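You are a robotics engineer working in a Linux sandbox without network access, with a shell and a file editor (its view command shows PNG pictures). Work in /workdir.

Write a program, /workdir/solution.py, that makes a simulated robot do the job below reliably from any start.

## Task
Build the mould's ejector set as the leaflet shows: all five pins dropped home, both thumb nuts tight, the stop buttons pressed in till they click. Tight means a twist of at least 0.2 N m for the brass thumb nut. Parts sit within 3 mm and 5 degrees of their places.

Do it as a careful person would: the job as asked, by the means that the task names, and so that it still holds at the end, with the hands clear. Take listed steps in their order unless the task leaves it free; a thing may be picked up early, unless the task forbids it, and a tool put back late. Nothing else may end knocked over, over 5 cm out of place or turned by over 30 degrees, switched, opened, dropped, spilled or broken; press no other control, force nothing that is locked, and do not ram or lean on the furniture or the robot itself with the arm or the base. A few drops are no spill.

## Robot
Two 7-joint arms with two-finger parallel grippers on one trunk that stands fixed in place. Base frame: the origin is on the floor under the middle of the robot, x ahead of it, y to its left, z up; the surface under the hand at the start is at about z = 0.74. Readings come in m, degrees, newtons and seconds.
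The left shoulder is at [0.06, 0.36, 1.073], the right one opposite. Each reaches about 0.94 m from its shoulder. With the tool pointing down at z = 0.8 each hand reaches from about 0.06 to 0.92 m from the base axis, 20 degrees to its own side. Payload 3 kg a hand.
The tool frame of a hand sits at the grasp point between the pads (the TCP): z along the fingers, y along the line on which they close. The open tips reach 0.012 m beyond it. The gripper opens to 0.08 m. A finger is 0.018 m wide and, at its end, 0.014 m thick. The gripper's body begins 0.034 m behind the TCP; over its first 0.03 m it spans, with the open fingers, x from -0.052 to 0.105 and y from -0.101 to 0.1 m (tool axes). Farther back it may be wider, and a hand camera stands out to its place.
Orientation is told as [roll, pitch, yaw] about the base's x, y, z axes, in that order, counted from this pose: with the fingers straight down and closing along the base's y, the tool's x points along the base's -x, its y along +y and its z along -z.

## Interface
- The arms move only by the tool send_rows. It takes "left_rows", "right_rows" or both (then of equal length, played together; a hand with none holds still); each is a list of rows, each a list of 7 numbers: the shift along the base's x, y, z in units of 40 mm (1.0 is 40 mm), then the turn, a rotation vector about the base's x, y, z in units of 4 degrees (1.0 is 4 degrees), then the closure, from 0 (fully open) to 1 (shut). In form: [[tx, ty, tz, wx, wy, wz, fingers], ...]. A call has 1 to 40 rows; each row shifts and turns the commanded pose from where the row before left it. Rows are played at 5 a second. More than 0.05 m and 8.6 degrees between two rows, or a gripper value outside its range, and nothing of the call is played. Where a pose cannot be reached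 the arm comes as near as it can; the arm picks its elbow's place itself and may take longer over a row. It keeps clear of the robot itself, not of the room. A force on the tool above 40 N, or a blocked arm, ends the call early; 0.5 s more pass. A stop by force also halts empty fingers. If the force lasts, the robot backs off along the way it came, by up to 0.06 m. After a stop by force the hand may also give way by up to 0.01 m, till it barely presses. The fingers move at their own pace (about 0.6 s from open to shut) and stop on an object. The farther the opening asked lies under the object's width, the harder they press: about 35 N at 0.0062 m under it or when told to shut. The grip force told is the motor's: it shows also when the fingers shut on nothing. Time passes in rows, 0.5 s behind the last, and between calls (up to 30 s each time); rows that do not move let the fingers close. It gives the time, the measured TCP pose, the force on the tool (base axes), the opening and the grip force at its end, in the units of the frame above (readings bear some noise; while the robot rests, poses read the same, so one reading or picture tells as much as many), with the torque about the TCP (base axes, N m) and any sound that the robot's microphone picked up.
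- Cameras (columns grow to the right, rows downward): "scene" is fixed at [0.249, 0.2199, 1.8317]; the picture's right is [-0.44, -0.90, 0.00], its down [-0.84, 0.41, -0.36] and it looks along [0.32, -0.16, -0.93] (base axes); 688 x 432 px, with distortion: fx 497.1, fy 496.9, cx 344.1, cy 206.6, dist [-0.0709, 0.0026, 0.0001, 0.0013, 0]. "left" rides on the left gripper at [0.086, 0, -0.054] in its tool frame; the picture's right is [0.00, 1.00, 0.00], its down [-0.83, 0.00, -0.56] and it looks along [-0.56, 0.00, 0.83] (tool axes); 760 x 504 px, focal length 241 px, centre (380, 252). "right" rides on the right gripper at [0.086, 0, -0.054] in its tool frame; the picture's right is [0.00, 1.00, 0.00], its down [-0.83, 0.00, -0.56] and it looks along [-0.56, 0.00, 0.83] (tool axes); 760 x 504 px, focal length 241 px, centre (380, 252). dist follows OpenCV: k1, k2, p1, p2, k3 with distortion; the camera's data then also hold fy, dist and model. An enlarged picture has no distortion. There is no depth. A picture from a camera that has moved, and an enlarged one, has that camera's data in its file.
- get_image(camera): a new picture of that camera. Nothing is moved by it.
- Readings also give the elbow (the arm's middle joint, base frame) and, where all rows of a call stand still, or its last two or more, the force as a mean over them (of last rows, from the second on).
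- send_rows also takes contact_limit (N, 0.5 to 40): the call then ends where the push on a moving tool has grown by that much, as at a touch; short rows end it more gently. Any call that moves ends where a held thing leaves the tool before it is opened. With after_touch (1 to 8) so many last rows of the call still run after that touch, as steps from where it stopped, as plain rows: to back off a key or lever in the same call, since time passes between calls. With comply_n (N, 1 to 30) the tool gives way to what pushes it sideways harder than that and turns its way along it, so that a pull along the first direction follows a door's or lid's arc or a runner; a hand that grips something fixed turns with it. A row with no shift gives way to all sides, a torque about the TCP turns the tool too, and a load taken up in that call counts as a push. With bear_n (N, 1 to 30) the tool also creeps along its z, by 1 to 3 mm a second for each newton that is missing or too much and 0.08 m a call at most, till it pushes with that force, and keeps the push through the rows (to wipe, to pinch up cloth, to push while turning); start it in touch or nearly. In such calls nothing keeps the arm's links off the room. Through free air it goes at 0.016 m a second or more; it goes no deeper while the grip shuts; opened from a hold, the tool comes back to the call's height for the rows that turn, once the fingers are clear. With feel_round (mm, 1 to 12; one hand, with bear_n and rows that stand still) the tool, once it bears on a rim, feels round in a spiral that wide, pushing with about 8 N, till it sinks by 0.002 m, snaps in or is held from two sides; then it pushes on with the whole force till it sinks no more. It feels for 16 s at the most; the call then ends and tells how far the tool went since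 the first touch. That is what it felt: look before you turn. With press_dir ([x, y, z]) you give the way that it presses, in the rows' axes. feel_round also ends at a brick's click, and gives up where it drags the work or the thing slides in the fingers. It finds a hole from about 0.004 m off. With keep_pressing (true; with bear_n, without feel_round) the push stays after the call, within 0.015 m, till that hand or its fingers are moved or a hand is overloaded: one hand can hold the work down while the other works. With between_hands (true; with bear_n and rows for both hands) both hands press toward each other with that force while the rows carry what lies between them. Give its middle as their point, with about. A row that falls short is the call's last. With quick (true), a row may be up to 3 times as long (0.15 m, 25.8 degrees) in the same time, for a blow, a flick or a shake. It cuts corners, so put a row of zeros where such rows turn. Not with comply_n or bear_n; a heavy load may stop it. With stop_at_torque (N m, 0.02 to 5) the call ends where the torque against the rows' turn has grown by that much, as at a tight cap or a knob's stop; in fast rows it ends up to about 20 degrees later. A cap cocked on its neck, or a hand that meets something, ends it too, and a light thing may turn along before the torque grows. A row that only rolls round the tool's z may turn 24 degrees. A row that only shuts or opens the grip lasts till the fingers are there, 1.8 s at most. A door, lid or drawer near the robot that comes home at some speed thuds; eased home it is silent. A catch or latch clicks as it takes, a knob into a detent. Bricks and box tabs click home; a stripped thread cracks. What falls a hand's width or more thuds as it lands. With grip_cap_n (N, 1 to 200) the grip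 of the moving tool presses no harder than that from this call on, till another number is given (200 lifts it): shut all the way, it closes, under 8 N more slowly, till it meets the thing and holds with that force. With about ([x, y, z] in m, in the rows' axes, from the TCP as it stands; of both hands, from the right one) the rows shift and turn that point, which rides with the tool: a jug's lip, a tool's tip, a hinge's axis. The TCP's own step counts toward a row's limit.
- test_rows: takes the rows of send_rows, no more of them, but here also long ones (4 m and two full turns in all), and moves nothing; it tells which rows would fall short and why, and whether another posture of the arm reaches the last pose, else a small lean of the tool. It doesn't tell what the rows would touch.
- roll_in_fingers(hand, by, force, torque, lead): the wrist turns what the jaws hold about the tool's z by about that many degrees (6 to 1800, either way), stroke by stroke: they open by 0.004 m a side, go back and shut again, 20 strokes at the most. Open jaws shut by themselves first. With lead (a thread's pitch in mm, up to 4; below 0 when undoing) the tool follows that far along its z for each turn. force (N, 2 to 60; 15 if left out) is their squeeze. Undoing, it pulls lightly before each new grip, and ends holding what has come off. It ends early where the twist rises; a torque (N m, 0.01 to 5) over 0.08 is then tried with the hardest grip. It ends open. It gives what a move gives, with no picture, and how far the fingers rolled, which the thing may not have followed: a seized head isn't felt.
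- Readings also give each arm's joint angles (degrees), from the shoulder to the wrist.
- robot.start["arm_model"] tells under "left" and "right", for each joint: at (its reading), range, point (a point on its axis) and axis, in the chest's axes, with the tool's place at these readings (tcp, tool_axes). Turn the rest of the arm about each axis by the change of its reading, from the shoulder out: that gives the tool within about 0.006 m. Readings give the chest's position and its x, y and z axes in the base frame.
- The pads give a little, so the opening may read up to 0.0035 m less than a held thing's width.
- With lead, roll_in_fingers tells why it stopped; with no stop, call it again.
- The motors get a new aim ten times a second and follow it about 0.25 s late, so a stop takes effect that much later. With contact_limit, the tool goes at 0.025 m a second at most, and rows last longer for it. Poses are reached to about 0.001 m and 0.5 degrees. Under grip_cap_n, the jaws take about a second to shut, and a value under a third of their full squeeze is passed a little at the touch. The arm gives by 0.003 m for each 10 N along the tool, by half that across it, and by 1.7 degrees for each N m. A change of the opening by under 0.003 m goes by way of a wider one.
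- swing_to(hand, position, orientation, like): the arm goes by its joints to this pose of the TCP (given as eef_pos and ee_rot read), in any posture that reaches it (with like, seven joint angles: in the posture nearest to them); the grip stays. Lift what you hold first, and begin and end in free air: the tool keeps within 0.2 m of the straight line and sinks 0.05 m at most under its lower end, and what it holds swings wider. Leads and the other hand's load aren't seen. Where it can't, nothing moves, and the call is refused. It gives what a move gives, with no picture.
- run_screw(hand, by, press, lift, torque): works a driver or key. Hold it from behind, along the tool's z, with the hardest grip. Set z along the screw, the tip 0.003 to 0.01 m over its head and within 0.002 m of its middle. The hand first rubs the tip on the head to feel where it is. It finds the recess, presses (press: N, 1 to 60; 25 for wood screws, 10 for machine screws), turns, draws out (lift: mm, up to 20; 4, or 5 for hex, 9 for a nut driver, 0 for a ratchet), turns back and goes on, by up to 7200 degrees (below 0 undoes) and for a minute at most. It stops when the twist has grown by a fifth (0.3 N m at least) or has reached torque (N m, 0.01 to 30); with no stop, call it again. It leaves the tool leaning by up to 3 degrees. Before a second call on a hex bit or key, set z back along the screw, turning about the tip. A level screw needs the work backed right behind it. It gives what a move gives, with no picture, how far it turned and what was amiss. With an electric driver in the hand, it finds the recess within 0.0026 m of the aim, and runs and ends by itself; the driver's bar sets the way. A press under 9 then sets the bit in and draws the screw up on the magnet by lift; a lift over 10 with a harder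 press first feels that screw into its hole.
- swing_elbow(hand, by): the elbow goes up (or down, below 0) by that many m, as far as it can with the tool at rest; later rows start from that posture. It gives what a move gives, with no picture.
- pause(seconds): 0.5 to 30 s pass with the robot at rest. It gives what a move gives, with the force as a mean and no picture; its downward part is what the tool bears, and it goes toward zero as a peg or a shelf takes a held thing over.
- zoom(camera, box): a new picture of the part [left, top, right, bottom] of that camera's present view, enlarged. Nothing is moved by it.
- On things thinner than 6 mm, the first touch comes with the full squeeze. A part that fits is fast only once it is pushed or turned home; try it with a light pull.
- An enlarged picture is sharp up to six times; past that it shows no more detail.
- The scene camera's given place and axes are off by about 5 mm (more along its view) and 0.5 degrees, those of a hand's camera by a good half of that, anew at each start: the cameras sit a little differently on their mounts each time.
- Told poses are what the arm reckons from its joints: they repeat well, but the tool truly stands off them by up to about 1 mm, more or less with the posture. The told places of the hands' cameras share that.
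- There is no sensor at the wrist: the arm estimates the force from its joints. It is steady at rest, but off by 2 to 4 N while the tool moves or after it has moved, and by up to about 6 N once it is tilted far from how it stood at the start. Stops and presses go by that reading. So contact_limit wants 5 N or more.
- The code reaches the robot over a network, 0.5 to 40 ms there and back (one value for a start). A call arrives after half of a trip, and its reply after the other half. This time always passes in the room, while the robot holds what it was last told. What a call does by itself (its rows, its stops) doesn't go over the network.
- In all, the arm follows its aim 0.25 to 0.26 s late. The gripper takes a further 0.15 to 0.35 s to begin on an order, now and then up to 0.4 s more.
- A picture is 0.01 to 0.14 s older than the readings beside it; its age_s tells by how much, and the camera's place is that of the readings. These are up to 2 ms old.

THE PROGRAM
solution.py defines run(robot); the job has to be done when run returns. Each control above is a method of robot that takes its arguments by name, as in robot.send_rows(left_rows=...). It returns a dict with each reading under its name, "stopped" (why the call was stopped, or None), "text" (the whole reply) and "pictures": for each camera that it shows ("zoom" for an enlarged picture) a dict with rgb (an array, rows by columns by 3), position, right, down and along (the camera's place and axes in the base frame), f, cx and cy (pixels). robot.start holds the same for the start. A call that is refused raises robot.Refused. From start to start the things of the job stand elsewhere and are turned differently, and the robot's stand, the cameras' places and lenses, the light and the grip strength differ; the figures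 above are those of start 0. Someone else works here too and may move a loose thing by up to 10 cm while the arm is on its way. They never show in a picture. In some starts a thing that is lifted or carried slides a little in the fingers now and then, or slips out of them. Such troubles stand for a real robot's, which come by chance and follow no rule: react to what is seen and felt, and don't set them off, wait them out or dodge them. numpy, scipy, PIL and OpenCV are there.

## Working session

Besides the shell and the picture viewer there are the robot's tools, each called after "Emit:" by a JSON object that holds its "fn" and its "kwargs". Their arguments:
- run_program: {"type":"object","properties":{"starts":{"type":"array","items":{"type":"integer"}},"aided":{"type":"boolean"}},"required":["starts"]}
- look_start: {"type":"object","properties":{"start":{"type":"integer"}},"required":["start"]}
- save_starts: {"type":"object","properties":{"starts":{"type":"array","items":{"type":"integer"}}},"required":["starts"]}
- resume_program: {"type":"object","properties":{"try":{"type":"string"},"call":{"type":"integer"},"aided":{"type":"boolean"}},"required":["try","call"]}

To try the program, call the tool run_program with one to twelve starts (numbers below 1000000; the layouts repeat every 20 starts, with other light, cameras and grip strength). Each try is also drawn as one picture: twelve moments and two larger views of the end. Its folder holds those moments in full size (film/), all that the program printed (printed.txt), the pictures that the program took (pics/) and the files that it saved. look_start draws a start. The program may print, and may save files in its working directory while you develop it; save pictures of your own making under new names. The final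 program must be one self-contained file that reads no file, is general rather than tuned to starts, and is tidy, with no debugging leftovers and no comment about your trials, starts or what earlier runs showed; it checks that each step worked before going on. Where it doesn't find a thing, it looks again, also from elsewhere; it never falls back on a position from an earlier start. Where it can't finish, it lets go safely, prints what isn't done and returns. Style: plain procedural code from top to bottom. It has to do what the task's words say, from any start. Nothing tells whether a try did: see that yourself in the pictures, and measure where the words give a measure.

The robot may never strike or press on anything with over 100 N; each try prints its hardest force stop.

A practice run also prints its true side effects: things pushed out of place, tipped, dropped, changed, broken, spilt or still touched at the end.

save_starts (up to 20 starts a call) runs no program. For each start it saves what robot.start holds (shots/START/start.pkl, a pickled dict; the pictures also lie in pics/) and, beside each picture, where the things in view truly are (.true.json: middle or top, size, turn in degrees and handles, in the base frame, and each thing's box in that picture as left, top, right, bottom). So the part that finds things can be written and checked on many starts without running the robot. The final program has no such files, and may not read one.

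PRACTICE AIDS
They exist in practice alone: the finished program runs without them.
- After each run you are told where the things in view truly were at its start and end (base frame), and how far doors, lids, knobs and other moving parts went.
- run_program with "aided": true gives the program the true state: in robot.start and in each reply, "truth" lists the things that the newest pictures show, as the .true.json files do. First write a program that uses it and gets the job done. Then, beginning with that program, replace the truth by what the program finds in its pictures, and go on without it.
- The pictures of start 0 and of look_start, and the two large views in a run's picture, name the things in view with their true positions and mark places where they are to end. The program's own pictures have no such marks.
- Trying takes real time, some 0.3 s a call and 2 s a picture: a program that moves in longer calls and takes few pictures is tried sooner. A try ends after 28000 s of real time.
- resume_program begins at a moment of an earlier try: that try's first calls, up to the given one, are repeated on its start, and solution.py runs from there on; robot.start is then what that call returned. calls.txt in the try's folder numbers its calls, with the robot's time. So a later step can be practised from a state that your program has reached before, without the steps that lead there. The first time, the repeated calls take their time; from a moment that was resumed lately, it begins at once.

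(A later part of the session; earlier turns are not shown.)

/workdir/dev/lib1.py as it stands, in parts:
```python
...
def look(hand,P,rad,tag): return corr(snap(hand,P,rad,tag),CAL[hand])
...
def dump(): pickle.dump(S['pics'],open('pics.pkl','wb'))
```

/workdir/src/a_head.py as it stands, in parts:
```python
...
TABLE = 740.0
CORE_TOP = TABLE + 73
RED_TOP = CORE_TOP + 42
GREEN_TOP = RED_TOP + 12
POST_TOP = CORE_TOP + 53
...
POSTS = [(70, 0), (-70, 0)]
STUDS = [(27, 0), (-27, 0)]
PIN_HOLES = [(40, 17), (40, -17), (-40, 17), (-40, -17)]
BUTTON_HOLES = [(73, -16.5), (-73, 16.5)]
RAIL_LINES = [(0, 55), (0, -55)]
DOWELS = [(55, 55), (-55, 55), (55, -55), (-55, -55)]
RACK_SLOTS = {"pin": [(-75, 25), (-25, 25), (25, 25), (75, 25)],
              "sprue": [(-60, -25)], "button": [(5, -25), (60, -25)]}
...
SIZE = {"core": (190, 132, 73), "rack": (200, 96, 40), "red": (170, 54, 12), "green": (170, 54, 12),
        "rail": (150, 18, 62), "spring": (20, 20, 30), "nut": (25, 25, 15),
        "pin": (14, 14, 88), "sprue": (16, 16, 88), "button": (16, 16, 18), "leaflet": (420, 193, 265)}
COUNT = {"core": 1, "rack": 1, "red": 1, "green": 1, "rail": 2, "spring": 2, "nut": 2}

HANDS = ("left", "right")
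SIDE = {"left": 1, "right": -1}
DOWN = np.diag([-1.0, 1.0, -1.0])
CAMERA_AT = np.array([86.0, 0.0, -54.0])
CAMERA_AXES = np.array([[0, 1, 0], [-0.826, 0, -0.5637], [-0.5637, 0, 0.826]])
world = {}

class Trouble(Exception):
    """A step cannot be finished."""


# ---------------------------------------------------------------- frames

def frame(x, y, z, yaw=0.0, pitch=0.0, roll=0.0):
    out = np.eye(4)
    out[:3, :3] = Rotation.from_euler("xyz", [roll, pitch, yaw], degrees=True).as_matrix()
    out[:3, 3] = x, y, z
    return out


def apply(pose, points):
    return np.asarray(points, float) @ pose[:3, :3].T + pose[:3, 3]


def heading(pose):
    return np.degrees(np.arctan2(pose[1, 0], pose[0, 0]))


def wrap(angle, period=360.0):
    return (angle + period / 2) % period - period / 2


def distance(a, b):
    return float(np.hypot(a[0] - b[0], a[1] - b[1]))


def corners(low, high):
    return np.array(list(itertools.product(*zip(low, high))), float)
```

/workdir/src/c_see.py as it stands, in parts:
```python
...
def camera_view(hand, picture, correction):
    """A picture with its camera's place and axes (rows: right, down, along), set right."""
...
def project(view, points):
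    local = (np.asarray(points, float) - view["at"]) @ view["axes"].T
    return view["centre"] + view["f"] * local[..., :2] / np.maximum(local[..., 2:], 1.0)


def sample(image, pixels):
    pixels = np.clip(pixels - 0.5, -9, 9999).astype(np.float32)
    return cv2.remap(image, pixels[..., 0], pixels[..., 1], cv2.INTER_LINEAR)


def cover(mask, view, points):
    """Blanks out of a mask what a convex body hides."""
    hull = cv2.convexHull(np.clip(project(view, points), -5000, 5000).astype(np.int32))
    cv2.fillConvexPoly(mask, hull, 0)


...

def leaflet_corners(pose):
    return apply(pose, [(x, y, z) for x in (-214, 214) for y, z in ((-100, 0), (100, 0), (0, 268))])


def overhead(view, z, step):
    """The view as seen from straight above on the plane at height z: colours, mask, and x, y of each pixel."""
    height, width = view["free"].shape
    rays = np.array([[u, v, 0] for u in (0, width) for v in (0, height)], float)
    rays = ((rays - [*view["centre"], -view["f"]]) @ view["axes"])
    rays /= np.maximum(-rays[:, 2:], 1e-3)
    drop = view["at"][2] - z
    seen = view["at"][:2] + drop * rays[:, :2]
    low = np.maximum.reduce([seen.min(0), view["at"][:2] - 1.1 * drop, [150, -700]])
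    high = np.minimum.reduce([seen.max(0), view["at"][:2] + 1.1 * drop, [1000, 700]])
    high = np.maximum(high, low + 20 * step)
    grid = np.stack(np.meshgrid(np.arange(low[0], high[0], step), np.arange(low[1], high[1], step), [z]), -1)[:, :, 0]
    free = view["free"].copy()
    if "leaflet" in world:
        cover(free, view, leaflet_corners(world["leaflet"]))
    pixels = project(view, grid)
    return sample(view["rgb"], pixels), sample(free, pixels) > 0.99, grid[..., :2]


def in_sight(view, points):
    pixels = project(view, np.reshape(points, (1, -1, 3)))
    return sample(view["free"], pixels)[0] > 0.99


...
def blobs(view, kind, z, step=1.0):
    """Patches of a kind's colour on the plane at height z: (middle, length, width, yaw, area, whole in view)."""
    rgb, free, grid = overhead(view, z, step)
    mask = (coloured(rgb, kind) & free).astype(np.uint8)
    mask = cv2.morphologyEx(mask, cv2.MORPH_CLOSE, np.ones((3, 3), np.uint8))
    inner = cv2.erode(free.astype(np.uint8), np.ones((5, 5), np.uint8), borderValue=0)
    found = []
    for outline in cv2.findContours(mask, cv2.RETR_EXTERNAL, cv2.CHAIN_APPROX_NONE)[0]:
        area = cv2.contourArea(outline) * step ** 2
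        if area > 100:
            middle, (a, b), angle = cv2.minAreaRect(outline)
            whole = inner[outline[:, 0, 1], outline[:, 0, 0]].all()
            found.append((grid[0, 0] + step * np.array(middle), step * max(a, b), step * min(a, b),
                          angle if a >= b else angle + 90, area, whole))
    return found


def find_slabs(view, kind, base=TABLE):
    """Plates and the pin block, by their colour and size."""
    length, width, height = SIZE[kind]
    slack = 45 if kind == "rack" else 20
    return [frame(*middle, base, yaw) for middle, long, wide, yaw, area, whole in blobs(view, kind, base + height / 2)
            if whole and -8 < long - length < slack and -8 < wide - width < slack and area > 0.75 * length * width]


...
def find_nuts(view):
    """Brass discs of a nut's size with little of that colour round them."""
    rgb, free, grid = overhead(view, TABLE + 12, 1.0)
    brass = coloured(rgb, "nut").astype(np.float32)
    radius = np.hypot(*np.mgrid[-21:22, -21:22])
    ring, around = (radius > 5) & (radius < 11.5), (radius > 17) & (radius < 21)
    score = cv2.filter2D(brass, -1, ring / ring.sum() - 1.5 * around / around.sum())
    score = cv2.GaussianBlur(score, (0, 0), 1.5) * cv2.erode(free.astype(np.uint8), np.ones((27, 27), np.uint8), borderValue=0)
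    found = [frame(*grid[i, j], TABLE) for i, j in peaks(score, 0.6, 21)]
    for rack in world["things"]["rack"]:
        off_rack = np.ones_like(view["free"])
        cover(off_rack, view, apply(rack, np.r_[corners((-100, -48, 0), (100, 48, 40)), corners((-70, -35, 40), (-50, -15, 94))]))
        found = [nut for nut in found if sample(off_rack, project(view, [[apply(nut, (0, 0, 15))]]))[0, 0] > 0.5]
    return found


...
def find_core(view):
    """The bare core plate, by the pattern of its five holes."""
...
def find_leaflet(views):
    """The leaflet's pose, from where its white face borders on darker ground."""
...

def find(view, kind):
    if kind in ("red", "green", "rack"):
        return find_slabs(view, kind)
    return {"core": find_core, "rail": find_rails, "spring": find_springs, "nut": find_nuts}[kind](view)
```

View /workdir/pics/m.png

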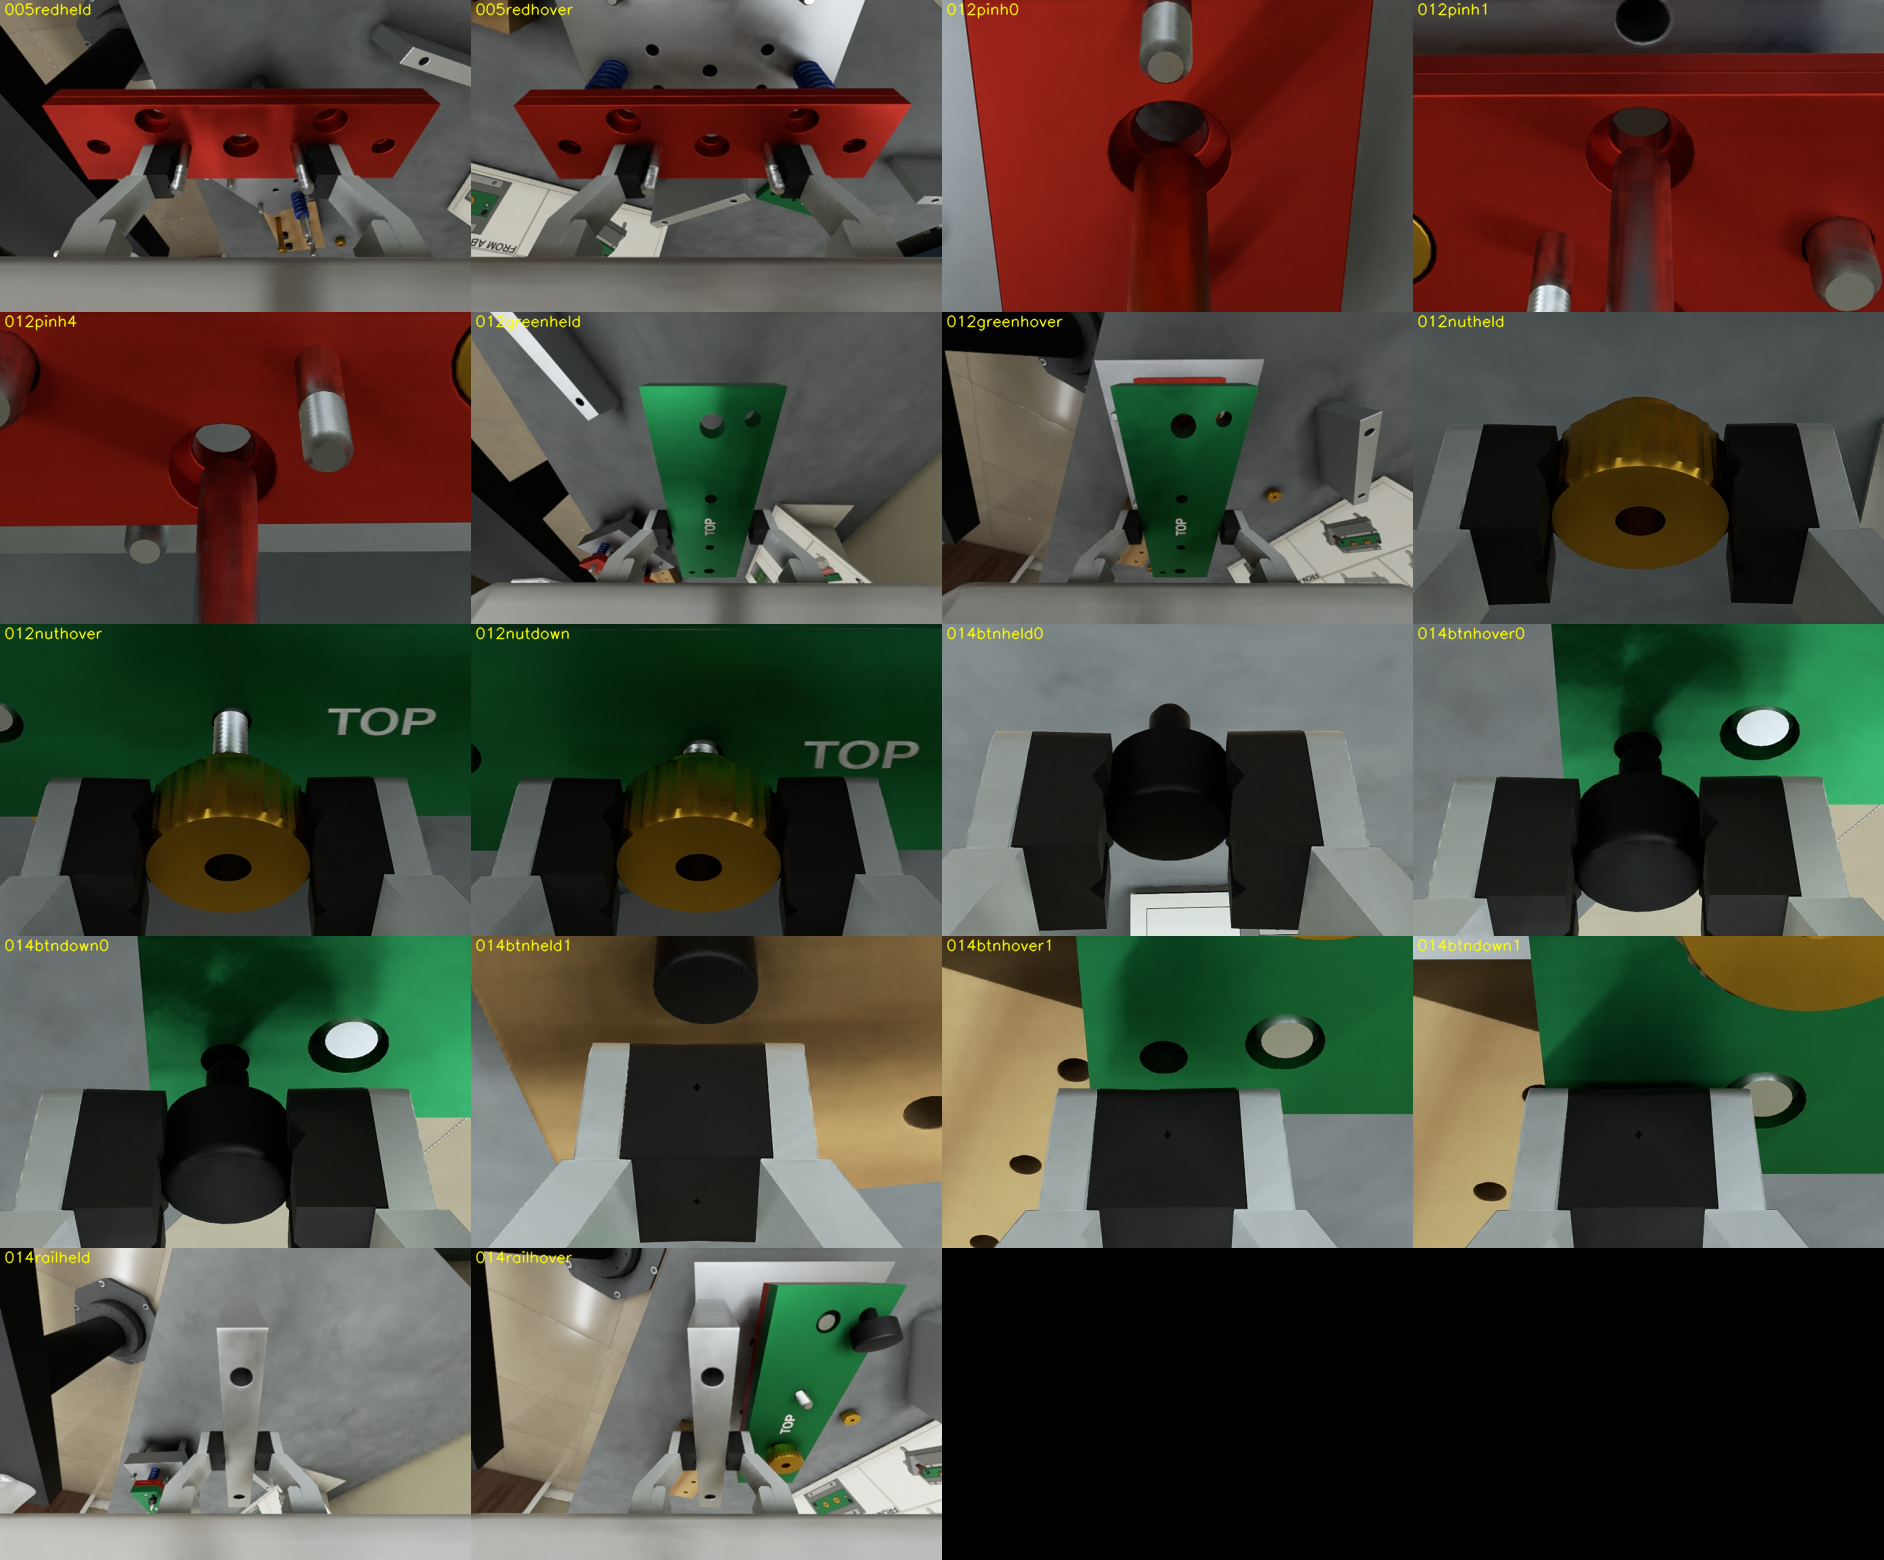

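```bash
cd /workdir; python3 - <<'E'
import re
s=open('src/a_head.py').read()
s=s.replace('''class Trouble(Exception):
    """A step cannot be finished."""
''','''class Trouble(Exception):
    """A step cannot be finished."""


class Mishap(Exception):
    """One attempt at a step failed; it can be tried again."""
''')
s=s.replace('''HANDS = ("left", "right")
''','''ROUND = ("spring", "nut", "pin", "sprue", "button")

# The build in the leaflet's order: each part and where its frame ends up on the core plate.
STEPS = ([("spring", (x, y, CORE_TOP)) for x, y in POSTS] + [("red", (0, 0, RED_TOP - 12))]
         + [("pin", (x, y, RED_TOP - 88)) for x, y in PIN_HOLES] + [("sprue", (0, 0, RED_TOP - 88))]
         + [("green", (0, 0, RED_TOP))] + [("nut", (x, y, GREEN_TOP)) for x, y in STUDS]
         + [("button", (x, y, GREEN_TOP - 9)) for x, y in BUTTON_HOLES]
         + [("rail", (x, y, CORE_TOP)) for x, y in RAIL_LINES])

# For each part: height of the grasp point over its frame, width held, opening to pick and to let go,
# the part that it is aimed by, and how far over its seat it first meets its guide and is let go.
HANDLING = {"spring": dict(height=28, width=20, wide=38, loose=30, guide="core", entry=53, drop=0),
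            "red": dict(height=29, width=60, wide=78, loose=72, guide="core", entry=23, drop=0),
            "pin": dict(height=73.5, width=8, wide=26, loose=22, guide="red", entry=88, drop=30),
            "sprue": dict(height=73.5, width=10, wide=28, loose=23, guide="red", entry=88, drop=30),
            "green": dict(height=15, width=54, wide=76, loose=66, guide="red", entry=23, drop=0),
            "nut": dict(height=17, width=25, wide=42, loose=36, guide="green", entry=11, drop=6),
            "button": dict(height=23.5, width=16, wide=32, loose=26, guide="green", entry=9, drop=0),
            "rail": dict(height=61, width=18, wide=40, loose=25, guide="core", entry=14, drop=0)}

HANDS = ("left", "right")
''')
s=s.replace("DOWN = np.diag([-1.0, 1.0, -1.0])","DOWN = np.diag([-1.0, 1.0, -1.0, 1.0])")
s=s.replace('''def heading(pose):''','''def inverse(pose):
    return np.linalg.inv(pose)


def heading(pose):''')
open('src/a_head.py','w').write(s)
E
cat > src/b_hand.py <<'E'
# ---------------------------------------------------------------- the hand and what is in its way

def hand_boxes(opening):
    """The hand as boxes in the tool's frame: pads, fingers, body, plug, camera and wrist."""
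    half = opening / 2
    fingers = [(9, 14, -5, 12), (10.5, 19, -13, -5), (10.5, 25, -34, -13)]
    boxes = [((-x, min(s * half, s * (half + y)), z0), (x, max(s * half, s * (half + y)), z1))
             for x, y, z0, z1 in fingers for s in (-1, 1)]
    return boxes + [((-22, -103, -50), (22, 103, -34)), ((-27, -103, -70), (27, 103, -50)),
                    ((-32, -103, -125), (32, 103, -70)), ((-52, -18, -82), (-27, 18, -44)),
                    ((72, -16, -84), (112, 16, -46)), ((27, -16, -100), (72, 16, -60)),
                    ((-55, -55, -290), (55, 55, -105))]


def box_points(low, high, step):
    """Points on the surface of a box."""
    axes = [np.linspace(a, b, int(np.ceil((b - a) / step)) + 1) for a, b in zip(low, high)]
    grid = np.stack(np.meshgrid(*axes), -1).reshape(-1, 3)
    return grid[(np.isclose(grid, low) | np.isclose(grid, high)).any(1)]


def hand_points(opening):
    steps = [5] * 2 + [7] * 4 + [9, 18, 35, 10, 10, 20, 40]
    return np.concatenate([box_points(*box, step) for box, step in zip(hand_boxes(opening), steps)])


def bounds(kind):
    length, width, height = SIZE[kind]
    return (-length / 2, -width / 2, 0), (length / 2, width / 2, height)


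def columns(kind, pose):
    """A thing as upright columns: x, y, yaw, half length, half width, corner radius, top."""
    length, width, height = SIZE[kind]
    if pose[2, 2] < 0.95:
        body = apply(pose, corners(*bounds(kind)))
        middle, (a, b), yaw = cv2.minAreaRect(body[:, :2].astype(np.float32))
        return [(*middle, yaw, a / 2, b / 2, 0, body[:, 2].max())]
    parts = [(0, 0, 0, 0, length / 2, height) if kind in ROUND else (0, 0, length / 2, width / 2, 0, height)]
    if kind == "leaflet":
        parts = [(0, 0, 214, 102 * (1 - k / 10), 0, 27 * (k + 1)) for k in range(10)]
    if kind == "core":
        parts += [(x, y, 0, 0, 5, POST_TOP - TABLE) for x, y in POSTS] + [(x, y, 0, 0, 4, 87) for x, y in DOWELS]
    if kind == "red":
        parts += [(x, y, 0, 0, 3, 35) for x, y in STUDS]
    return [(*apply(pose, (x, y, 0))[:2], heading(pose), a, b, r, pose[2, 3] + top) for x, y, a, b, r, top in parts]


def loose(kind):
    """The poses of the parts of a kind that still wait to be built in."""
    racked = [rack @ frame(x, y, 31 if kind == "button" else 6)
              for rack in world["things"]["rack"] for x, y in world["racked"].get(kind, [])]
    return world["things"].get(kind, []) + racked


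def seat(place):
    return world["things"]["core"][0] @ frame(place[0], place[1], place[2] - TABLE)


def bodies():
    """Every thing known to be on the table or in the set, as (kind, pose)."""
    return ([(kind, pose) for kind in SIZE for pose in loose(kind)]
            + [(kind, seat(place)) for kind, place in world["built"]])


def obstacles(but=None):
    found = [(500, 0, 0, 2000, 2000, 0, TABLE)]
    for kind, pose in bodies():
        if but is None or not np.allclose(pose, but):
            found += columns(kind, pose)
    return np.array(found, float)


def gaps(points, blocks):
    """The least distance of the points from each column; below zero if they reach into it."""
    result = np.full(len(blocks), 99.0)
    reach = np.hypot(blocks[:, 3], blocks[:, 4]) + blocks[:, 5] + 30
    low, high = points.min(0), points.max(0)
    near = ((blocks[:, :2] > low[:2] - reach[:, None]) & (blocks[:, :2] < high[:2] + reach[:, None])).all(1)
    for i in np.flatnonzero(near & (blocks[:, 6] > low[2] - 30)):
        x, y, yaw, a, b, radius, top = blocks[i]
        some = points[points[:, 2] < top + 30]
        cos, sin = np.cos(np.radians(yaw)), np.sin(np.radians(yaw))
        dx, dy = some[:, 0] - x, some[:, 1] - y
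        u, v = abs(dx * cos + dy * sin) - a, abs(dy * cos - dx * sin) - b
        side = np.hypot(np.maximum(u, 0), np.maximum(v, 0)) + np.minimum(np.maximum(u, v), 0) - radius
        over = some[:, 2] - top
        result[i] = (np.hypot(np.maximum(side, 0), np.maximum(over, 0)) + np.minimum(np.maximum(side, over), 0)).min()
    return result


def middle_yaw(hand, point):
    """The yaw at which the last wrist joint is in the middle of its range."""
    return np.degrees(np.arctan2(point[1] - 360 * SIDE[hand], point[0] - 60)) - 45 * SIDE[hand]


def pose_of(hand, tool):
    roll, pitch, yaw = Rotation.from_matrix((tool @ DOWN)[:3, :3]).as_euler("xyz", degrees=True)
    middle = middle_yaw(hand, tool[:3, 3])
    return np.array([*tool[:3, 3], middle + wrap(yaw - middle), pitch, roll])


def tool_of(pose):
    return frame(*pose) @ DOWN


def strain(hand, tool):
    """A cost for how near the arm comes to the end of its reach or of its wrist's turn."""
    wrist = apply(tool, (0, 0, -207)) - (60, 360 * SIDE[hand], 1073)
    along = wrist @ tool[:3, 2]
    stretch = np.hypot(np.sqrt(max(wrist @ wrist - along ** 2, 0)) - 88, along)
    twist = abs(pose_of(hand, tool)[3] - middle_yaw(hand, tool[:3, 3]))
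    if stretch > 716 or twist > 145:
        return np.inf
    return (max(stretch - 660, 0) / 15) ** 2 + (max(twist - 100, 0) / 15) ** 2


def pose_cost(hand, tool, points, blocks):
    """A cost for a pose of the hand: infinite if it cannot be taken, small if there is room all round."""
    cost = strain(hand, tool)
    if cost < np.inf:
        room = gaps(apply(tool, points), blocks)
        cost = np.inf if room.min() < 1 else cost + (np.maximum(14 - room[1:], 0) ** 2).sum() / 6
    return cost


# ---------------------------------------------------------------- moving

def tool_now(hand):
    reading = world["reading"]
    roll, pitch, yaw = reading[hand + "_ee_rot"]
    return tool_of([*(1000 * np.array(reading[hand + "_eef_pos"])), yaw, pitch, roll])


def pose_now(hand):
    return pose_of(hand, tool_now(hand))


def opening_now(hand):
    return 1000 * world["reading"][hand + "_width"]


def rows_along(hand, poses, step, turn):
    """Rows that lead through the poses in straight lines, with a short rest at each."""
    rows, closure = [], world["closure"][hand]
    for a, b in zip(poses, poses[1:]):
        count = int(np.ceil(max(np.linalg.norm(b[:3] - a[:3]) / step, abs(b[3:] - a[3:]).sum() / turn, 1e-3)))
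        tools = [tool_of(a + (b - a) * k / count) for k in range(count + 1)]
        for last, tool in zip(tools, tools[1:]):
            spin = Rotation.from_matrix(tool[:3, :3] @ last[:3, :3].T).as_rotvec(degrees=True)
            rows.append([*((tool[:3, 3] - last[:3, 3]) / 40).tolist(), *(spin / 4).tolist(), closure])
        rows.append([0.0] * 6 + [closure])
    return rows


def play(hand, rows, **options):
    """Sends rows; says whether they ran to their end. A part that leaves the fingers is a mishap."""
    for first in range(0, len(rows), 40):
        reply = world["robot"].send_rows(**{hand + "_rows": rows[first:first + 40]}, **options)
        world["reading"] = reply
        held = world["held"]
        if held and held["hand"] == hand and ("left the tool" in reply["text"] or opening_now(hand) < held["width"] - 4):
            world["held"] = None
            raise Mishap("the %s slipped out of the fingers" % held["kind"])
        if reply["stopped"]:
            return False
    return True


def stay(hand, count, **options):
    return play(hand, [[0.0] * 6 + [world["closure"][hand]]] * count, **options)


def glide(hand, *poses, step=36, turn=8, **options):
    return play(hand, rows_along(hand, [pose_now(hand), *poses], step, turn), **options)


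def raised(pose, z):
    return np.array([pose[0], pose[1], z, *pose[3:]])


def set_opening(hand, opening):
    world["closure"][hand] = float(np.clip(1 - opening / 80, 0, 1))
    stay(hand, 1)
    stay(hand, 2)


def settle(hand, pose, tip=(0, 0, 0), within=0.3):
    """Nudges the hand until a point that rides with it is where this pose puts it."""
    for _ in range(5):
        now = pose_now(hand)
        miss = apply(tool_of(pose), tip) - apply(tool_now(hand), tip)
        if np.hypot(miss[0], miss[1]) < within:
            break
        glide(hand, now + [*(0.7 * miss), *(0.5 * (pose - now)[3:] * (abs(pose - now)[3:] > 0.3))])


def carried_points(hand):
    points = hand_points(max(opening_now(hand), 80 * (1 - world["closure"][hand])))
    held = world["held"]
    if held and held["hand"] == hand:
        points = np.r_[points, apply(held["grip"], box_points(*bounds(held["kind"]), 9))]
    return points


def route(hand, start, goal):
    """Poses that lead up, across over everything in the way, and down to the goal."""
    points, blocks = carried_points(hand), obstacles()
    count = int(max(distance(start, goal) / 15, abs(goal - start)[3:].sum() / 8)) + 2
    for z in np.arange(max(start[2], goal[2]), 1300, 20):
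        across = np.linspace(raised(start, z), raised(goal, z), count)
        need = np.minimum(14, 4 + np.minimum(np.arange(count), np.arange(count)[::-1]) * 4)
        if all(gaps(apply(tool_of(pose), points), blocks).min() >= least for pose, least in zip(across, need)):
            break
    return [pose for pose, wanted in ((raised(start, z), z > start[2] + 2), (raised(goal, z), z > goal[2] + 2), (goal, True))
            if wanted]


def travel(hand, goal):
    """Takes a hand through free air to a pose, once the other hand is out of its way."""
    if world["busy"] != hand:
        park(world["busy"])
        world["busy"] = hand
    for _ in range(3):
        glide(hand, *route(hand, pose_now(hand), goal))
        miss = abs(pose_now(hand) - goal)
        if miss[:3].max() < 4 and miss[3:].max() < 2:
            return
    raise Mishap("the %s hand did not get to its place" % hand)


def park(hand):
    goal = np.array([430, 520 * SIDE[hand], 1080, 0, 0, 0], float)
    glide(hand, *route(hand, pose_now(hand), goal))


def in_reach(hand, *poses):
    """Asks the robot whether the hand can go through these poses from where it is."""
    rows = [row for row in rows_along(hand, [pose_now(hand), *poses], 150, 30) if any(row[:6])]
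    return "fall short" not in world["robot"].test_rows(**{hand + "_rows": rows[:40]})["text"]


E
python3 - <<'E'
s=open('/workdir/src/c_see.py').read()
s=s.replace('''    if "leaflet" in world:
        cover(free, view, leaflet_corners(world["leaflet"]))
''','''    for leaflet in world["things"]["leaflet"]:
        cover(free, view, leaflet_corners(leaflet))
''')
s=s.replace('''def leaflet_corners(pose):''','''def look(hand, points=None):
    """A new view from a hand's camera, enlarged to show these points if any are given."""
    tool = tool_now(hand)
    if points is None:
        picture = world["robot"].get_image(camera=hand)["pictures"][hand]
    else:
        nominal = {"at": apply(tool, CAMERA_AT), "axes": CAMERA_AXES @ tool[:3, :3].T,
                   "f": 241.0, "centre": np.array([380.0, 252.0])}
        pixels = np.clip(project(nominal, points), 0, (760, 480))
        half = np.array([380, 252]) * np.clip((np.ptp(pixels, axis=0) / (760, 504)).max() + 0.03, 1 / 6, 0.99)
        middle = np.clip((pixels.min(0) + pixels.max(0)) / 2, half, (760, 504) - half)
        box = [int(round(v)) for v in (*(middle - half), *(middle + half))]
        picture = world["robot"].zoom(camera=hand, box=box)["pictures"]["zoom"]
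    return develop(hand, picture, tool, opening_now(hand))


def around(kind, pose, margin):
    """The corners of a thing's box, grown sideways by a margin."""
    low, high = bounds(kind)
    return apply(pose, corners(np.subtract(low, (margin, margin, 0)), np.add(high, (margin, margin, 0))))


def hides(view, body, point):
    """Whether a convex body covers a point in this view."""
    hull = cv2.convexHull(project(view, body).astype(np.float32))
    return cv2.pointPolygonTest(hull, tuple(project(view, point).tolist()), False) >= 0


def leaflet_corners(pose):''')
s=s.replace('''    for rack in world["things"]["rack"]:
        off_rack = np.ones_like(view["free"])
        cover(off_rack, view, apply(rack, np.r_[corners((-100, -48, 0), (100, 48, 40)), corners((-70, -35, 40), (-50, -15, 94))]))
        found = [nut for nut in found if sample(off_rack, project(view, [[apply(nut, (0, 0, 15))]]))[0, 0] > 0.5]
    return found
''','''    return found
''')
s=s.replace('''def find(view, kind):
    if kind in ("red", "green", "rack"):
        return find_slabs(view, kind)
    return {"core": find_core, "rail": find_rails, "spring": find_springs, "nut": find_nuts}[kind](view)
''','''def find(view, kind):
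    """The poses of the things of a kind that stand loose in this view."""
    if kind in ("red", "green", "rack"):
        found = find_slabs(view, kind)
    else:
        found = {"core": find_core, "rail": find_rails, "spring": find_springs, "nut": find_nuts}[kind](view)
    if kind in ("core", "rack"):
        return found
    fixed = [around(name, pose, 2) for name, pose in bodies() if name in ("core", "rack", "sprue")]
    fixed += [around(name, seat(place), 2) for name, place in world["built"]]
    return [pose for pose in found if not any(hides(view, body, apply(pose, (0, 0, SIZE[kind][2]))) for body in fixed)]


def turned_like(pose, other):
    """The same pose or its twin, half a turn round, whichever is nearer to another."""
    return pose if abs(wrap(heading(pose) - heading(other))) < 90 else pose @ frame(0, 0, 0, 180)


def buttons_in_front(view, rack):
    """The pin block's pose, turned so that the black buttons are where its frame has them."""
    twins = [rack, rack @ frame(0, 0, 0, 180)]
    spots = [(x + dx, y + dy, 49) for x, y in RACK_SLOTS["button"] for dx in range(-12, 13, 3) for dy in range(-12, 13, 3)]
    dark = [np.sort(sample(view["rgb"][..., 0].copy(), project(view, [apply(twin, spots)]))[0])[:30].mean() for twin in twins]
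    return twins[int(np.argmin(dark))]


def notice(view, kinds=tuple(COUNT)):
    """Brings what is known of the loose things up to date with a view."""
    for kind in kinds:
        known, found = world["things"][kind], find(view, kind)
        if kind == "core" and known:
            continue
        if kind == "rack":
            found = [fit(view, kind, pose, (14, 14, 0, 4, 0, 0))[0] for pose in found]
            found = [turned_like(pose, known[0]) if known else buttons_in_front(view, pose) for pose in found]
        others = [old for old in known if all(distance(old[:, 3], new[:, 3]) > 18 for new in found)]
        others.sort(key=lambda old: in_sight(view, around(kind, old, 5)).all())
        world["things"][kind] = (found + others)[:wanted(kind)]


def wanted(kind):
    """How many things of a kind should lie about."""
    held = world["held"]
    return COUNT[kind] - sum(name == kind for name, _ in world["built"]) - bool(held and held["kind"] == kind)
''')
s+='''# ---------------------------------------------------------------- measuring things closely

def edges(kind, eye):
    """Points on a thing's edges as seen from eye (in its own frame), and the edges' directions there."""
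    found = []
    facing = np.degrees(np.arctan2(eye[1], eye[0]))

    def line(a, b, count):
        a, b = np.array(a, float), np.array(b, float)
        found.extend((a + (b - a) * (k + 0.5) / count, (b - a) / np.linalg.norm(b - a)) for k in range(count))

    def rim(x, y, z, radius, count, middle=0.0, span=360.0):
        for angle in np.radians(middle + span * ((np.arange(count) + 0.5) / count - 0.5)):
            found.append(((x + radius * np.cos(angle), y + radius * np.sin(angle), z), (-np.sin(angle), np.cos(angle), 0)))

    def flanks(radius, z0, z1, count):
        for side in (-1, 1):
            angle = np.radians(facing) + side * np.arccos(min(radius / max(np.hypot(eye[0], eye[1]), 1e-6), 1))
            line((radius * np.cos(angle), radius * np.sin(angle), z0), (radius * np.cos(angle), radius * np.sin(angle), z1), count)

    length, width, height = SIZE.get(kind, (0, 0, 0))
    if kind in ("core", "rack", "red", "green", "rail"):
        outline = [(sx * length / 2, sy * width / 2, height) for sx, sy in ((1, 1), (-1, 1), (-1, -1), (1, -1), (1, 1))]
        for a, b in zip(outline, outline[1:]):
            line(a, b, max(10, int(distance(a, b) / 5)))
    holes = {"core": [(x, y, 4.7) for x, y in PIN_HOLES] + [(0, 0, 5.7)],
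             "red": [(x, y, 7.7) for x, y in PIN_HOLES] + [(0, 0, 8.7)] + [(x, y, 5.5) for x, y in POSTS],
             "green": [(x, y, 5.4) for x, y in POSTS] + [(x, y, 3.5) for x, y in STUDS] + [(x, y, 3.2) for x, y in BUTTON_HOLES],
             "rail": [(55, 0, 4.6), (-55, 0, 4.6)], "nut": [(0, 0, 3.5)], "spring": [(0, 0, 6)], "hole": [(0, 0, 4.8)]}
    for x, y, radius in holes.get(kind, []):
        rim(x, y, height, radius, 24)
    if kind in ROUND:
        rim(0, 0, height, length / 2, 40)
    if np.hypot(eye[0], eye[1]) > 0.45 * (eye[2] - height):
        if kind == "spring":
            rim(0, 0, 0, 10, 16, facing, 150)
            flanks(10, 0, 30, 12)
        if kind == "nut":
            rim(0, 0, 5, 12.5, 16, facing, 150)
        if kind == "button":
            rim(0, 0, 9, 8, 24, facing, 160)
            rim(0, 0, 0, 2.2, 12, facing, 120)
            flanks(3, 1.5, 4, 5)
        if kind in ("pin", "sprue"):
            rim(0, 0, 82, length / 2, 16, facing, 160)
            rim(0, 0, 0.5, length / 2 - 3.5, 20, facing, 130)
            flanks(length / 2 - 3, 3, 70, 16)
    return np.array([point for point, _ in found], float), np.array([way for _, way in found], float)


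def slopes(view, blur):
    """The picture's gradients across and down, per colour, as a share of the brightness there."""
    rgb = cv2.GaussianBlur(view["rgb"], (0, 0), blur)
    scale = 1.25 * np.hypot(blur, 1.0) / (cv2.GaussianBlur(rgb.max(2), (0, 0), 2 * blur) + 25)
    return [cv2.Sobel(rgb, cv2.CV_32F, dx, 1 - dx, ksize=1) * scale[..., None] for dx in (1, 0)]


def contrast(gradients, pixels, normals):
    step = sample(gradients[0], pixels) * normals[..., :1] + sample(gradients[1], pixels) * normals[..., 1:]
    return np.linalg.norm(step, axis=-1)


def fit(view, kind, pose, spans, about=None, hidden=()):
    """Moves a thing's pose till its edges lie on the picture's; returns it and the share of edges met.

    spans says how far it may shift and turn (x, y, z, yaw, pitch, roll) in the frame `about`,
    which is its own unless given. Edges behind the hand or a body in `hidden` are left out.
    """
    about = pose if about is None else about
    spans = np.array(spans, float)
    points, ways = edges(kind, apply(inverse(pose), view["at"]))
    local = apply(inverse(about) @ pose, points)
    way = project(view, apply(pose, points + 0.1 * ways)) - project(view, apply(pose, points))
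    normals = way[:, ::-1] * (1, -1) / (np.linalg.norm(way, axis=1, keepdims=True) + 1e-9)
    per_mm = view["f"] / np.maximum((apply(pose, points) - view["at"]) @ view["axes"][2], 20)
    free = view["free"].copy()
    for body in hidden:
        cover(free, view, body)

    def pixels_at(shifts):
        turns = Rotation.from_euler("xyz", shifts[:, :2:-1], degrees=True).as_matrix()
        return project(view, apply(about, local @ turns.transpose(0, 2, 1) + shifts[:, None, :3]))

    lever = np.r_[1, 1, 1, [np.radians(np.linalg.norm(local, axis=1).max())] * 3]
    shift, reach = np.zeros(6), np.where(spans * lever > 1.5, spans, 0)
    while (reach * lever).max() > 1.0:
        step = max((reach * lever).max() / 8, 0.5)
        axes = [s + np.linspace(-r, r, 2 * int(np.ceil(r * k / step)) + 1) for s, r, k in zip(shift, reach, lever)]
        shifts = np.stack(np.meshgrid(*axes), -1).reshape(-1, 6)
        gradients, scores = slopes(view, max(0.45 * step * np.median(per_mm), 0.8)), []
        for some in np.array_split(shifts, len(shifts) // 1000 + 1):
            pixels = pixels_at(some)
            strength = contrast(gradients, pixels, normals)
            scores.append(np.where(sample(free, pixels) > 0.99, strength / (strength + 0.2), 0.25).mean(1))
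        shift = shifts[np.concatenate(scores).argmax()]
        reach = np.minimum(reach, 1.5 * step / lever) * (step > 0.6)

    gradients, movable, share = slopes(view, 0.9), spans > 0, 0.0
    for reach in (1.2, 0.7, 0.5):
        pixels = pixels_at(shift[None])[0]
        offsets = np.maximum(reach * per_mm, 2.0)[:, None] * np.linspace(-1, 1, 41)
        strength = contrast(gradients, pixels[:, None] + offsets[..., None] * normals[:, None], normals[:, None])
        best = strength.argmax(1)
        peak = strength.max(1)
        tops = np.maximum(strength - 0.8 * peak[:, None], 0) * (abs(np.arange(41) - best[:, None]) < 8) + 1e-12
        targets = pixels + ((tops * offsets).sum(1) / tops.sum(1))[:, None] * normals
        visible = sample(free, pixels[None])[0] > 0.99
        met = visible & (best > 0) & (best < 40) & (peak > 0.1)
        if met.sum() < 12:
            return pose, 0.0

        def misses(values):
            shift[movable] = values
            return ((pixels_at(shift[None])[0] - targets) * normals).sum(1) / per_mm

        weights = met * peak / (peak + 0.15)
        solved = least_squares(lambda v: np.r_[weights * misses(v), 0.15 * v / spans[movable]], shift[movable],
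                               loss="cauchy", f_scale=0.15)
        close = met & (abs(misses(solved.x)) < np.maximum(0.3, 0.8 / per_mm))
        share = close.sum() / max(visible.sum(), 0.3 * len(points))
    return about @ frame(*shift) @ inverse(about) @ pose, share


'''
open('/workdir/src/c_see.py','w').write(s)
E
cat > src/d_work.py <<'E'
# ---------------------------------------------------------------- getting to know the table

def survey(everywhere=False):
    """Looks the table over from above with both hands, from further places while something is missing."""
    views = []
    stations = [("left", 520, 120), ("left", 560, 420), ("right", 440, -100), ("right", 560, -420),
                ("right", 680, -180), ("right", 380, -380), ("left", 700, 380), ("left", 380, 300), ("left", 680, 60)]
    for number, (hand, x, y) in enumerate(stations):
        if number >= 4 and not everywhere and all(len(world["things"][kind]) >= wanted(kind) for kind in COUNT):
            break
        pose = np.array([0, 0, 0, 0, 20, 0], float)
        pose[:3] = (x, y, TABLE + (480 if number < 4 else 420)) - apply(tool_of(pose), CAMERA_AT)
        world["closure"][hand] = 0.0
        travel(hand, pose)
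        views.append(look(hand))
        if number == 3 and not world["things"]["leaflet"]:
            world["things"]["leaflet"] = [find_leaflet(views)[0]]
        for kinds in (("core", "rack"), ("red", "green", "rail", "spring", "nut")):
            for view in views if number == 3 else views[-1:] if number > 3 else []:
                notice(view, kinds)


def over(hand, point, z, yaw=None, turns=(0, 25, -25, 50, -50, 80, -80, 115, -115, 150, -150)):
    """A pose with the tool straight down over a point, at the yaw asked for or the nearest that has room."""
    yaw = pose_now(hand)[3] if yaw is None else yaw
    points, blocks = hand_points(80), obstacles()
    inward = np.array([60, 360 * SIDE[hand]]) - point[:2]
    options = [(tool_of([*(point[:2] + back * inward / np.linalg.norm(inward)), z, yaw + turn, 0, 0]), abs(turn) / 10 + back / 4)
               for back in (0, 25, 50) for turn in turns]
    cost, best = min((pose_cost(hand, tool, points, blocks) + extra, i) for i, (tool, extra) in enumerate(options))
    return pose_of(hand, options[best][0]) if cost < np.inf else None


def calibrate(hand):
    """Works out how a hand's camera truly sits, from the core plate's holes seen from several sides."""
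    holes = np.array([(x, y, CORE_TOP - TABLE) for x, y in PIN_HOLES + [(0, 0)]], float)
    sightings, used = [], 0
    for turn, rise in ((-30, 210), (-115, 110), (40, 110), (115, 190), (0, 150), (-75, 170), (80, 140)):
        core = world["things"]["core"][0]
        pose = over(hand, core[:3, 3], CORE_TOP + rise, middle_yaw(hand, core[:3, 3]) + turn, (0, 15, -15, 30, -30))
        if used >= 4 or pose is None:
            continue
        travel(hand, pose)
        view = look(hand, around("core", core, -20))
        found = find_core(view) or find_core(look(hand))
        if not found:
            continue
        if distance(found[0][:, 3], core[:, 3]) > 20:
            sightings, used = [], 0
        core = world["things"]["core"][0] = turned_like(found[0], core)
        fits = [fit(view, "hole", core @ frame(*hole), (3, 3, 0, 0, 0, 0)) for hole in holes]
        sightings += [(view, hole, project(view, place[:3, 3])) for hole, (place, _) in zip(holes, fits)
                      if abs(apply(inverse(core), place[:3, 3]) - hole).max() < 2.5]
        used += 1
    if used < 3:
        raise Trouble("the %s camera could not see the core plate's holes" % hand)

    def misses(values):
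        found = [0.02 * values[:3], 0.2 * values[3:6]]
        for view, hole, pixel in sightings:
            point = apply(frame(values[6], values[7], TABLE, values[8]), hole)
            seen = project(camera_view(hand, view["raw"], values[:6]), point)
            found.append((seen - pixel) * np.linalg.norm(point - view["at"]) / view["f"])
        return np.concatenate(found)

    solved = least_squares(misses, np.r_[np.zeros(6), core[:2, 3], heading(core)], loss="soft_l1", f_scale=0.2)
    world["correction"][hand] = solved.x[:6]
    world["things"]["core"] = [frame(*solved.x[6:8], TABLE, solved.x[8])]
    return solved


# ---------------------------------------------------------------- taking a part

def grasps(kind):
    """Ways to hold an upright part: (the tool's pose in the part's frame, a cost)."""
    height = HANDLING[kind]["height"]
    pitches = (0,) if kind in ("pin", "sprue", "button") else (0, 12, -12, 24, -24)
    shifts = {"green": (0, 8, -8, 16, -16), "rail": (0, 10, -10)}.get(kind, (0,))
    found = []
    for pitch, shift in itertools.product(pitches, shifts):
        lift = 12 * np.cos(np.radians(pitch)) + 9 * abs(np.sin(np.radians(pitch))) - 12
        found.append((tool_of([shift, 0, height + lift, 90 if kind == "red" else 0, pitch, 0]),
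                      abs(pitch) * (0.8 if kind == "nut" else 0.4) + abs(shift) * 0.6))
    return found


def best_turn(hand, kind, pose, grasp, opening, blocks, yaw=None):
    """Of the ways to turn a grasp round a part that looks the same so turned, the best: (cost, tool)."""
    points, options = hand_points(opening), []
    for turn in range(0, 360, 10 if kind in ROUND else 180):
        tool = pose @ frame(0, 0, 0, turn) @ grasp
        swing = 0 if yaw is None else abs(pose_of(hand, tool)[3] - yaw) / 40
        options.append((pose_cost(hand, tool, points, blocks) + swing, tool))
    return min(options, key=lambda option: option[0])


def plan_grasp(kind, pose, goal, hands=HANDS):
    """The hand and tool pose that take a part with the most room, both here and at its goal."""
    handling, best = HANDLING[kind], (np.inf, None, None)
    here, there = obstacles(but=pose), obstacles(but=pose)
    for hand in hands:
        for grasp, cost in sorted(grasps(kind), key=lambda option: option[1]):
            cost += 0 if hand == world["busy"] else 3
            if cost < best[0]:
                taking, tool = best_turn(hand, kind, pose, grasp, handling["wide"], here, pose_now(hand)[3])
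                cost += taking
            if cost < best[0]:
                cost += best_turn(hand, kind, goal @ frame(0, 0, handling["drop"]), grasp, handling["loose"], there)[0]
            if cost < best[0]:
                best = (cost, hand, tool)
    return best


def nearest(poses, pose, within):
    near = [other for other in poses if distance(other[:, 3], pose[:, 3]) < within]
    return min(near, key=lambda other: distance(other[:, 3], pose[:, 3])) if near else None


def forget(kind, pose):
    """Strikes a part off the list of those that lie about."""
    world["things"][kind] = [other for other in world["things"][kind] if distance(other[:, 3], pose[:, 3]) > 10]
    for rack in world["things"]["rack"] if kind in RACK_SLOTS else []:
        world["racked"][kind] = [slot for slot in world["racked"][kind] if distance(apply(rack, (*slot, 0)), pose[:, 3]) > 10]


def inspect(hand, kind, pose, yaw):
    """Looks down on a part and what stands round it; returns its pose, or None if it is not there."""
    spot = over(hand, pose[:3, 3], TABLE + 215, yaw)
    if spot is None:
        raise Mishap("no place to look at the %s from" % kind)
    travel(hand, spot)
    view = look(hand, apply(frame(*pose[:2, 3], TABLE + 30, spot[3]), corners((-150, -190, 0), (130, 190, 0))))
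    notice(view)
    if kind in RACK_SLOTS:
        rack, share = fit(view, "rack", world["things"]["rack"][0], (8, 8, 0, 3, 0, 0))
        if share < 0.4:
            return None
        world["things"]["rack"] = [rack]
        return nearest(loose(kind), pose, 25)
    seen = nearest(find(view, kind), pose, 25)
    if seen is None:
        forget(kind, pose)
        return None
    seen = fit(view, kind, seen, (5, 5, 0, 0 if kind in ROUND else 3, 0, 0))[0]
    forget(kind, seen)
    world["things"][kind].append(seen)
    return seen


def fetch(kind, goal):
    """Finds a part of this kind, takes it and lifts it; returns the hand that holds it."""
    handling = HANDLING[kind]
    if not loose(kind):
        survey()
    if not loose(kind):
        raise Trouble("no %s is to be seen" % kind)
    (_, hand, tool), pose = min(((plan_grasp(kind, pose, goal), pose) for pose in loose(kind)), key=lambda plan: plan[0][0])
    if hand is None:
        hand, tool = ("left" if pose[1, 3] > 0 else "right"), tool_of([*pose[:3, 3], 0, 0, 0])
    world["closure"][hand] = 1 - handling["wide"] / 80
    pose = inspect(hand, kind, pose, pose_of(hand, tool)[3])
    if pose is None:
        raise Mishap("the %s is not where it was" % kind)
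    _, hand, tool = plan_grasp(kind, pose, goal, [hand])
    if hand is None:
        raise Trouble("there is no room to take the %s" % kind)

    top = pose[2, 3] + (35 if kind == "red" else SIZE[kind][2])
    target = pose_of(hand, tool)
    travel(hand, raised(target, top + 30))
    view = look(hand, around(kind, pose, 10))
    closer, share = fit(view, kind, pose, (3, 3, 0, 0 if kind in ROUND else 1.5, 0, 0))
    if share < 0.3:
        raise Mishap("the %s has moved" % kind)
    target = pose_of(hand, closer @ inverse(pose) @ tool)
    glide(hand, raised(target, top + 18))
    settle(hand, raised(target, top + 18), within=0.6)
    glide(hand, target, step=5, contact_limit=8)
    if pose_now(hand)[2] > target[2] + 2.5:
        glide(hand, raised(pose_now(hand), top + 40))
        raise Mishap("the fingers met something on the way down to the %s" % kind)
    set_opening(hand, 0)
    if not -4 < opening_now(hand) - handling["width"] < 2:
        set_opening(hand, handling["wide"])
        glide(hand, raised(pose_now(hand), top + 40))
        raise Mishap("the fingers did not close on the %s" % kind)
    forget(kind, pose)
    world["held"] = {"hand": hand, "kind": kind, "width": opening_now(hand), "grip": centred(inverse(tool_now(hand)) @ closer, kind)}
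    now = pose_now(hand)
    glide(hand, raised(now, now[2] + (48 if kind in ("pin", "sprue") else 25)), step=12)
    return hand


def centred(grip, kind):
    """A part's pose in the tool's frame once the pads have pushed it to the middle and squared it."""
    grip = grip.copy()
    grip[1, 3] = 0
    if kind not in ROUND:
        way = grip[:3, 0 if kind == "red" else 1]
        way = way * np.sign(way[1])
        grip[:3, :3] = Rotation.from_rotvec(np.cross(way, (0, 1, 0))).as_matrix() @ grip[:3, :3]
    return grip


# ---------------------------------------------------------------- putting a part in

def measure_grip(hand):
    """Sees how the part lies in the fingers now; it may have slid."""
    held, tool = world["held"], tool_now(hand)
    kind, pose = held["kind"], tool @ held["grip"]
    view = look(hand, around(kind, pose, 6))
    seen, share = fit(view, kind, pose, (7, 0.5, 7, 0.3, 7, 0.3), about=tool)
    if share > 0.3:
        held["grip"] = inverse(tool) @ seen


def guide_pose(kind):
    """The part that this kind is aimed by, and where that should be."""
    guide = HANDLING[kind]["guide"]
    return guide, seat((0, 0, {"core": TABLE, "red": RED_TOP - 12, "green": RED_TOP}[guide]))


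def aim(hand, kind, place):
    """Measures the set from where the hand is; returns the seat of the part that it holds."""
    guide, pose = guide_pose(kind)
    goal = seat(place)
    close_up = apply(goal, corners((-45, -45, 0), (45, 45, 0)) + (0, 0, pose[2, 3] + SIZE[guide][2] - goal[2, 3]))
    view = look(hand, close_up if kind in ROUND and guide != "core" else around(guide, pose, 8))
    hidden = [around(kind, tool_now(hand) @ world["held"]["grip"], 1)]
    hidden += [around(name, seat(spot), 0) for name, spot in world["built"] if spot[2] + SIZE[name][2] > pose[2, 3] + SIZE[guide][2] + 1]
    seen, share = fit(view, guide, pose, (4, 4, 1.2, 1.5, 0, 0), hidden=hidden)
    if share < 0.3:
        return goal
    return seen @ inverse(pose) @ goal


def insert(hand, kind, place):
    """Brings the held part over its seat and lowers it till it is in."""
    handling, held = HANDLING[kind], world["held"]
    lowest = seat(place) @ frame(0, 0, handling["drop"])
    tool = best_turn(hand, kind, lowest, inverse(held["grip"]), handling["loose"], obstacles(), pose_now(hand)[3])[1]
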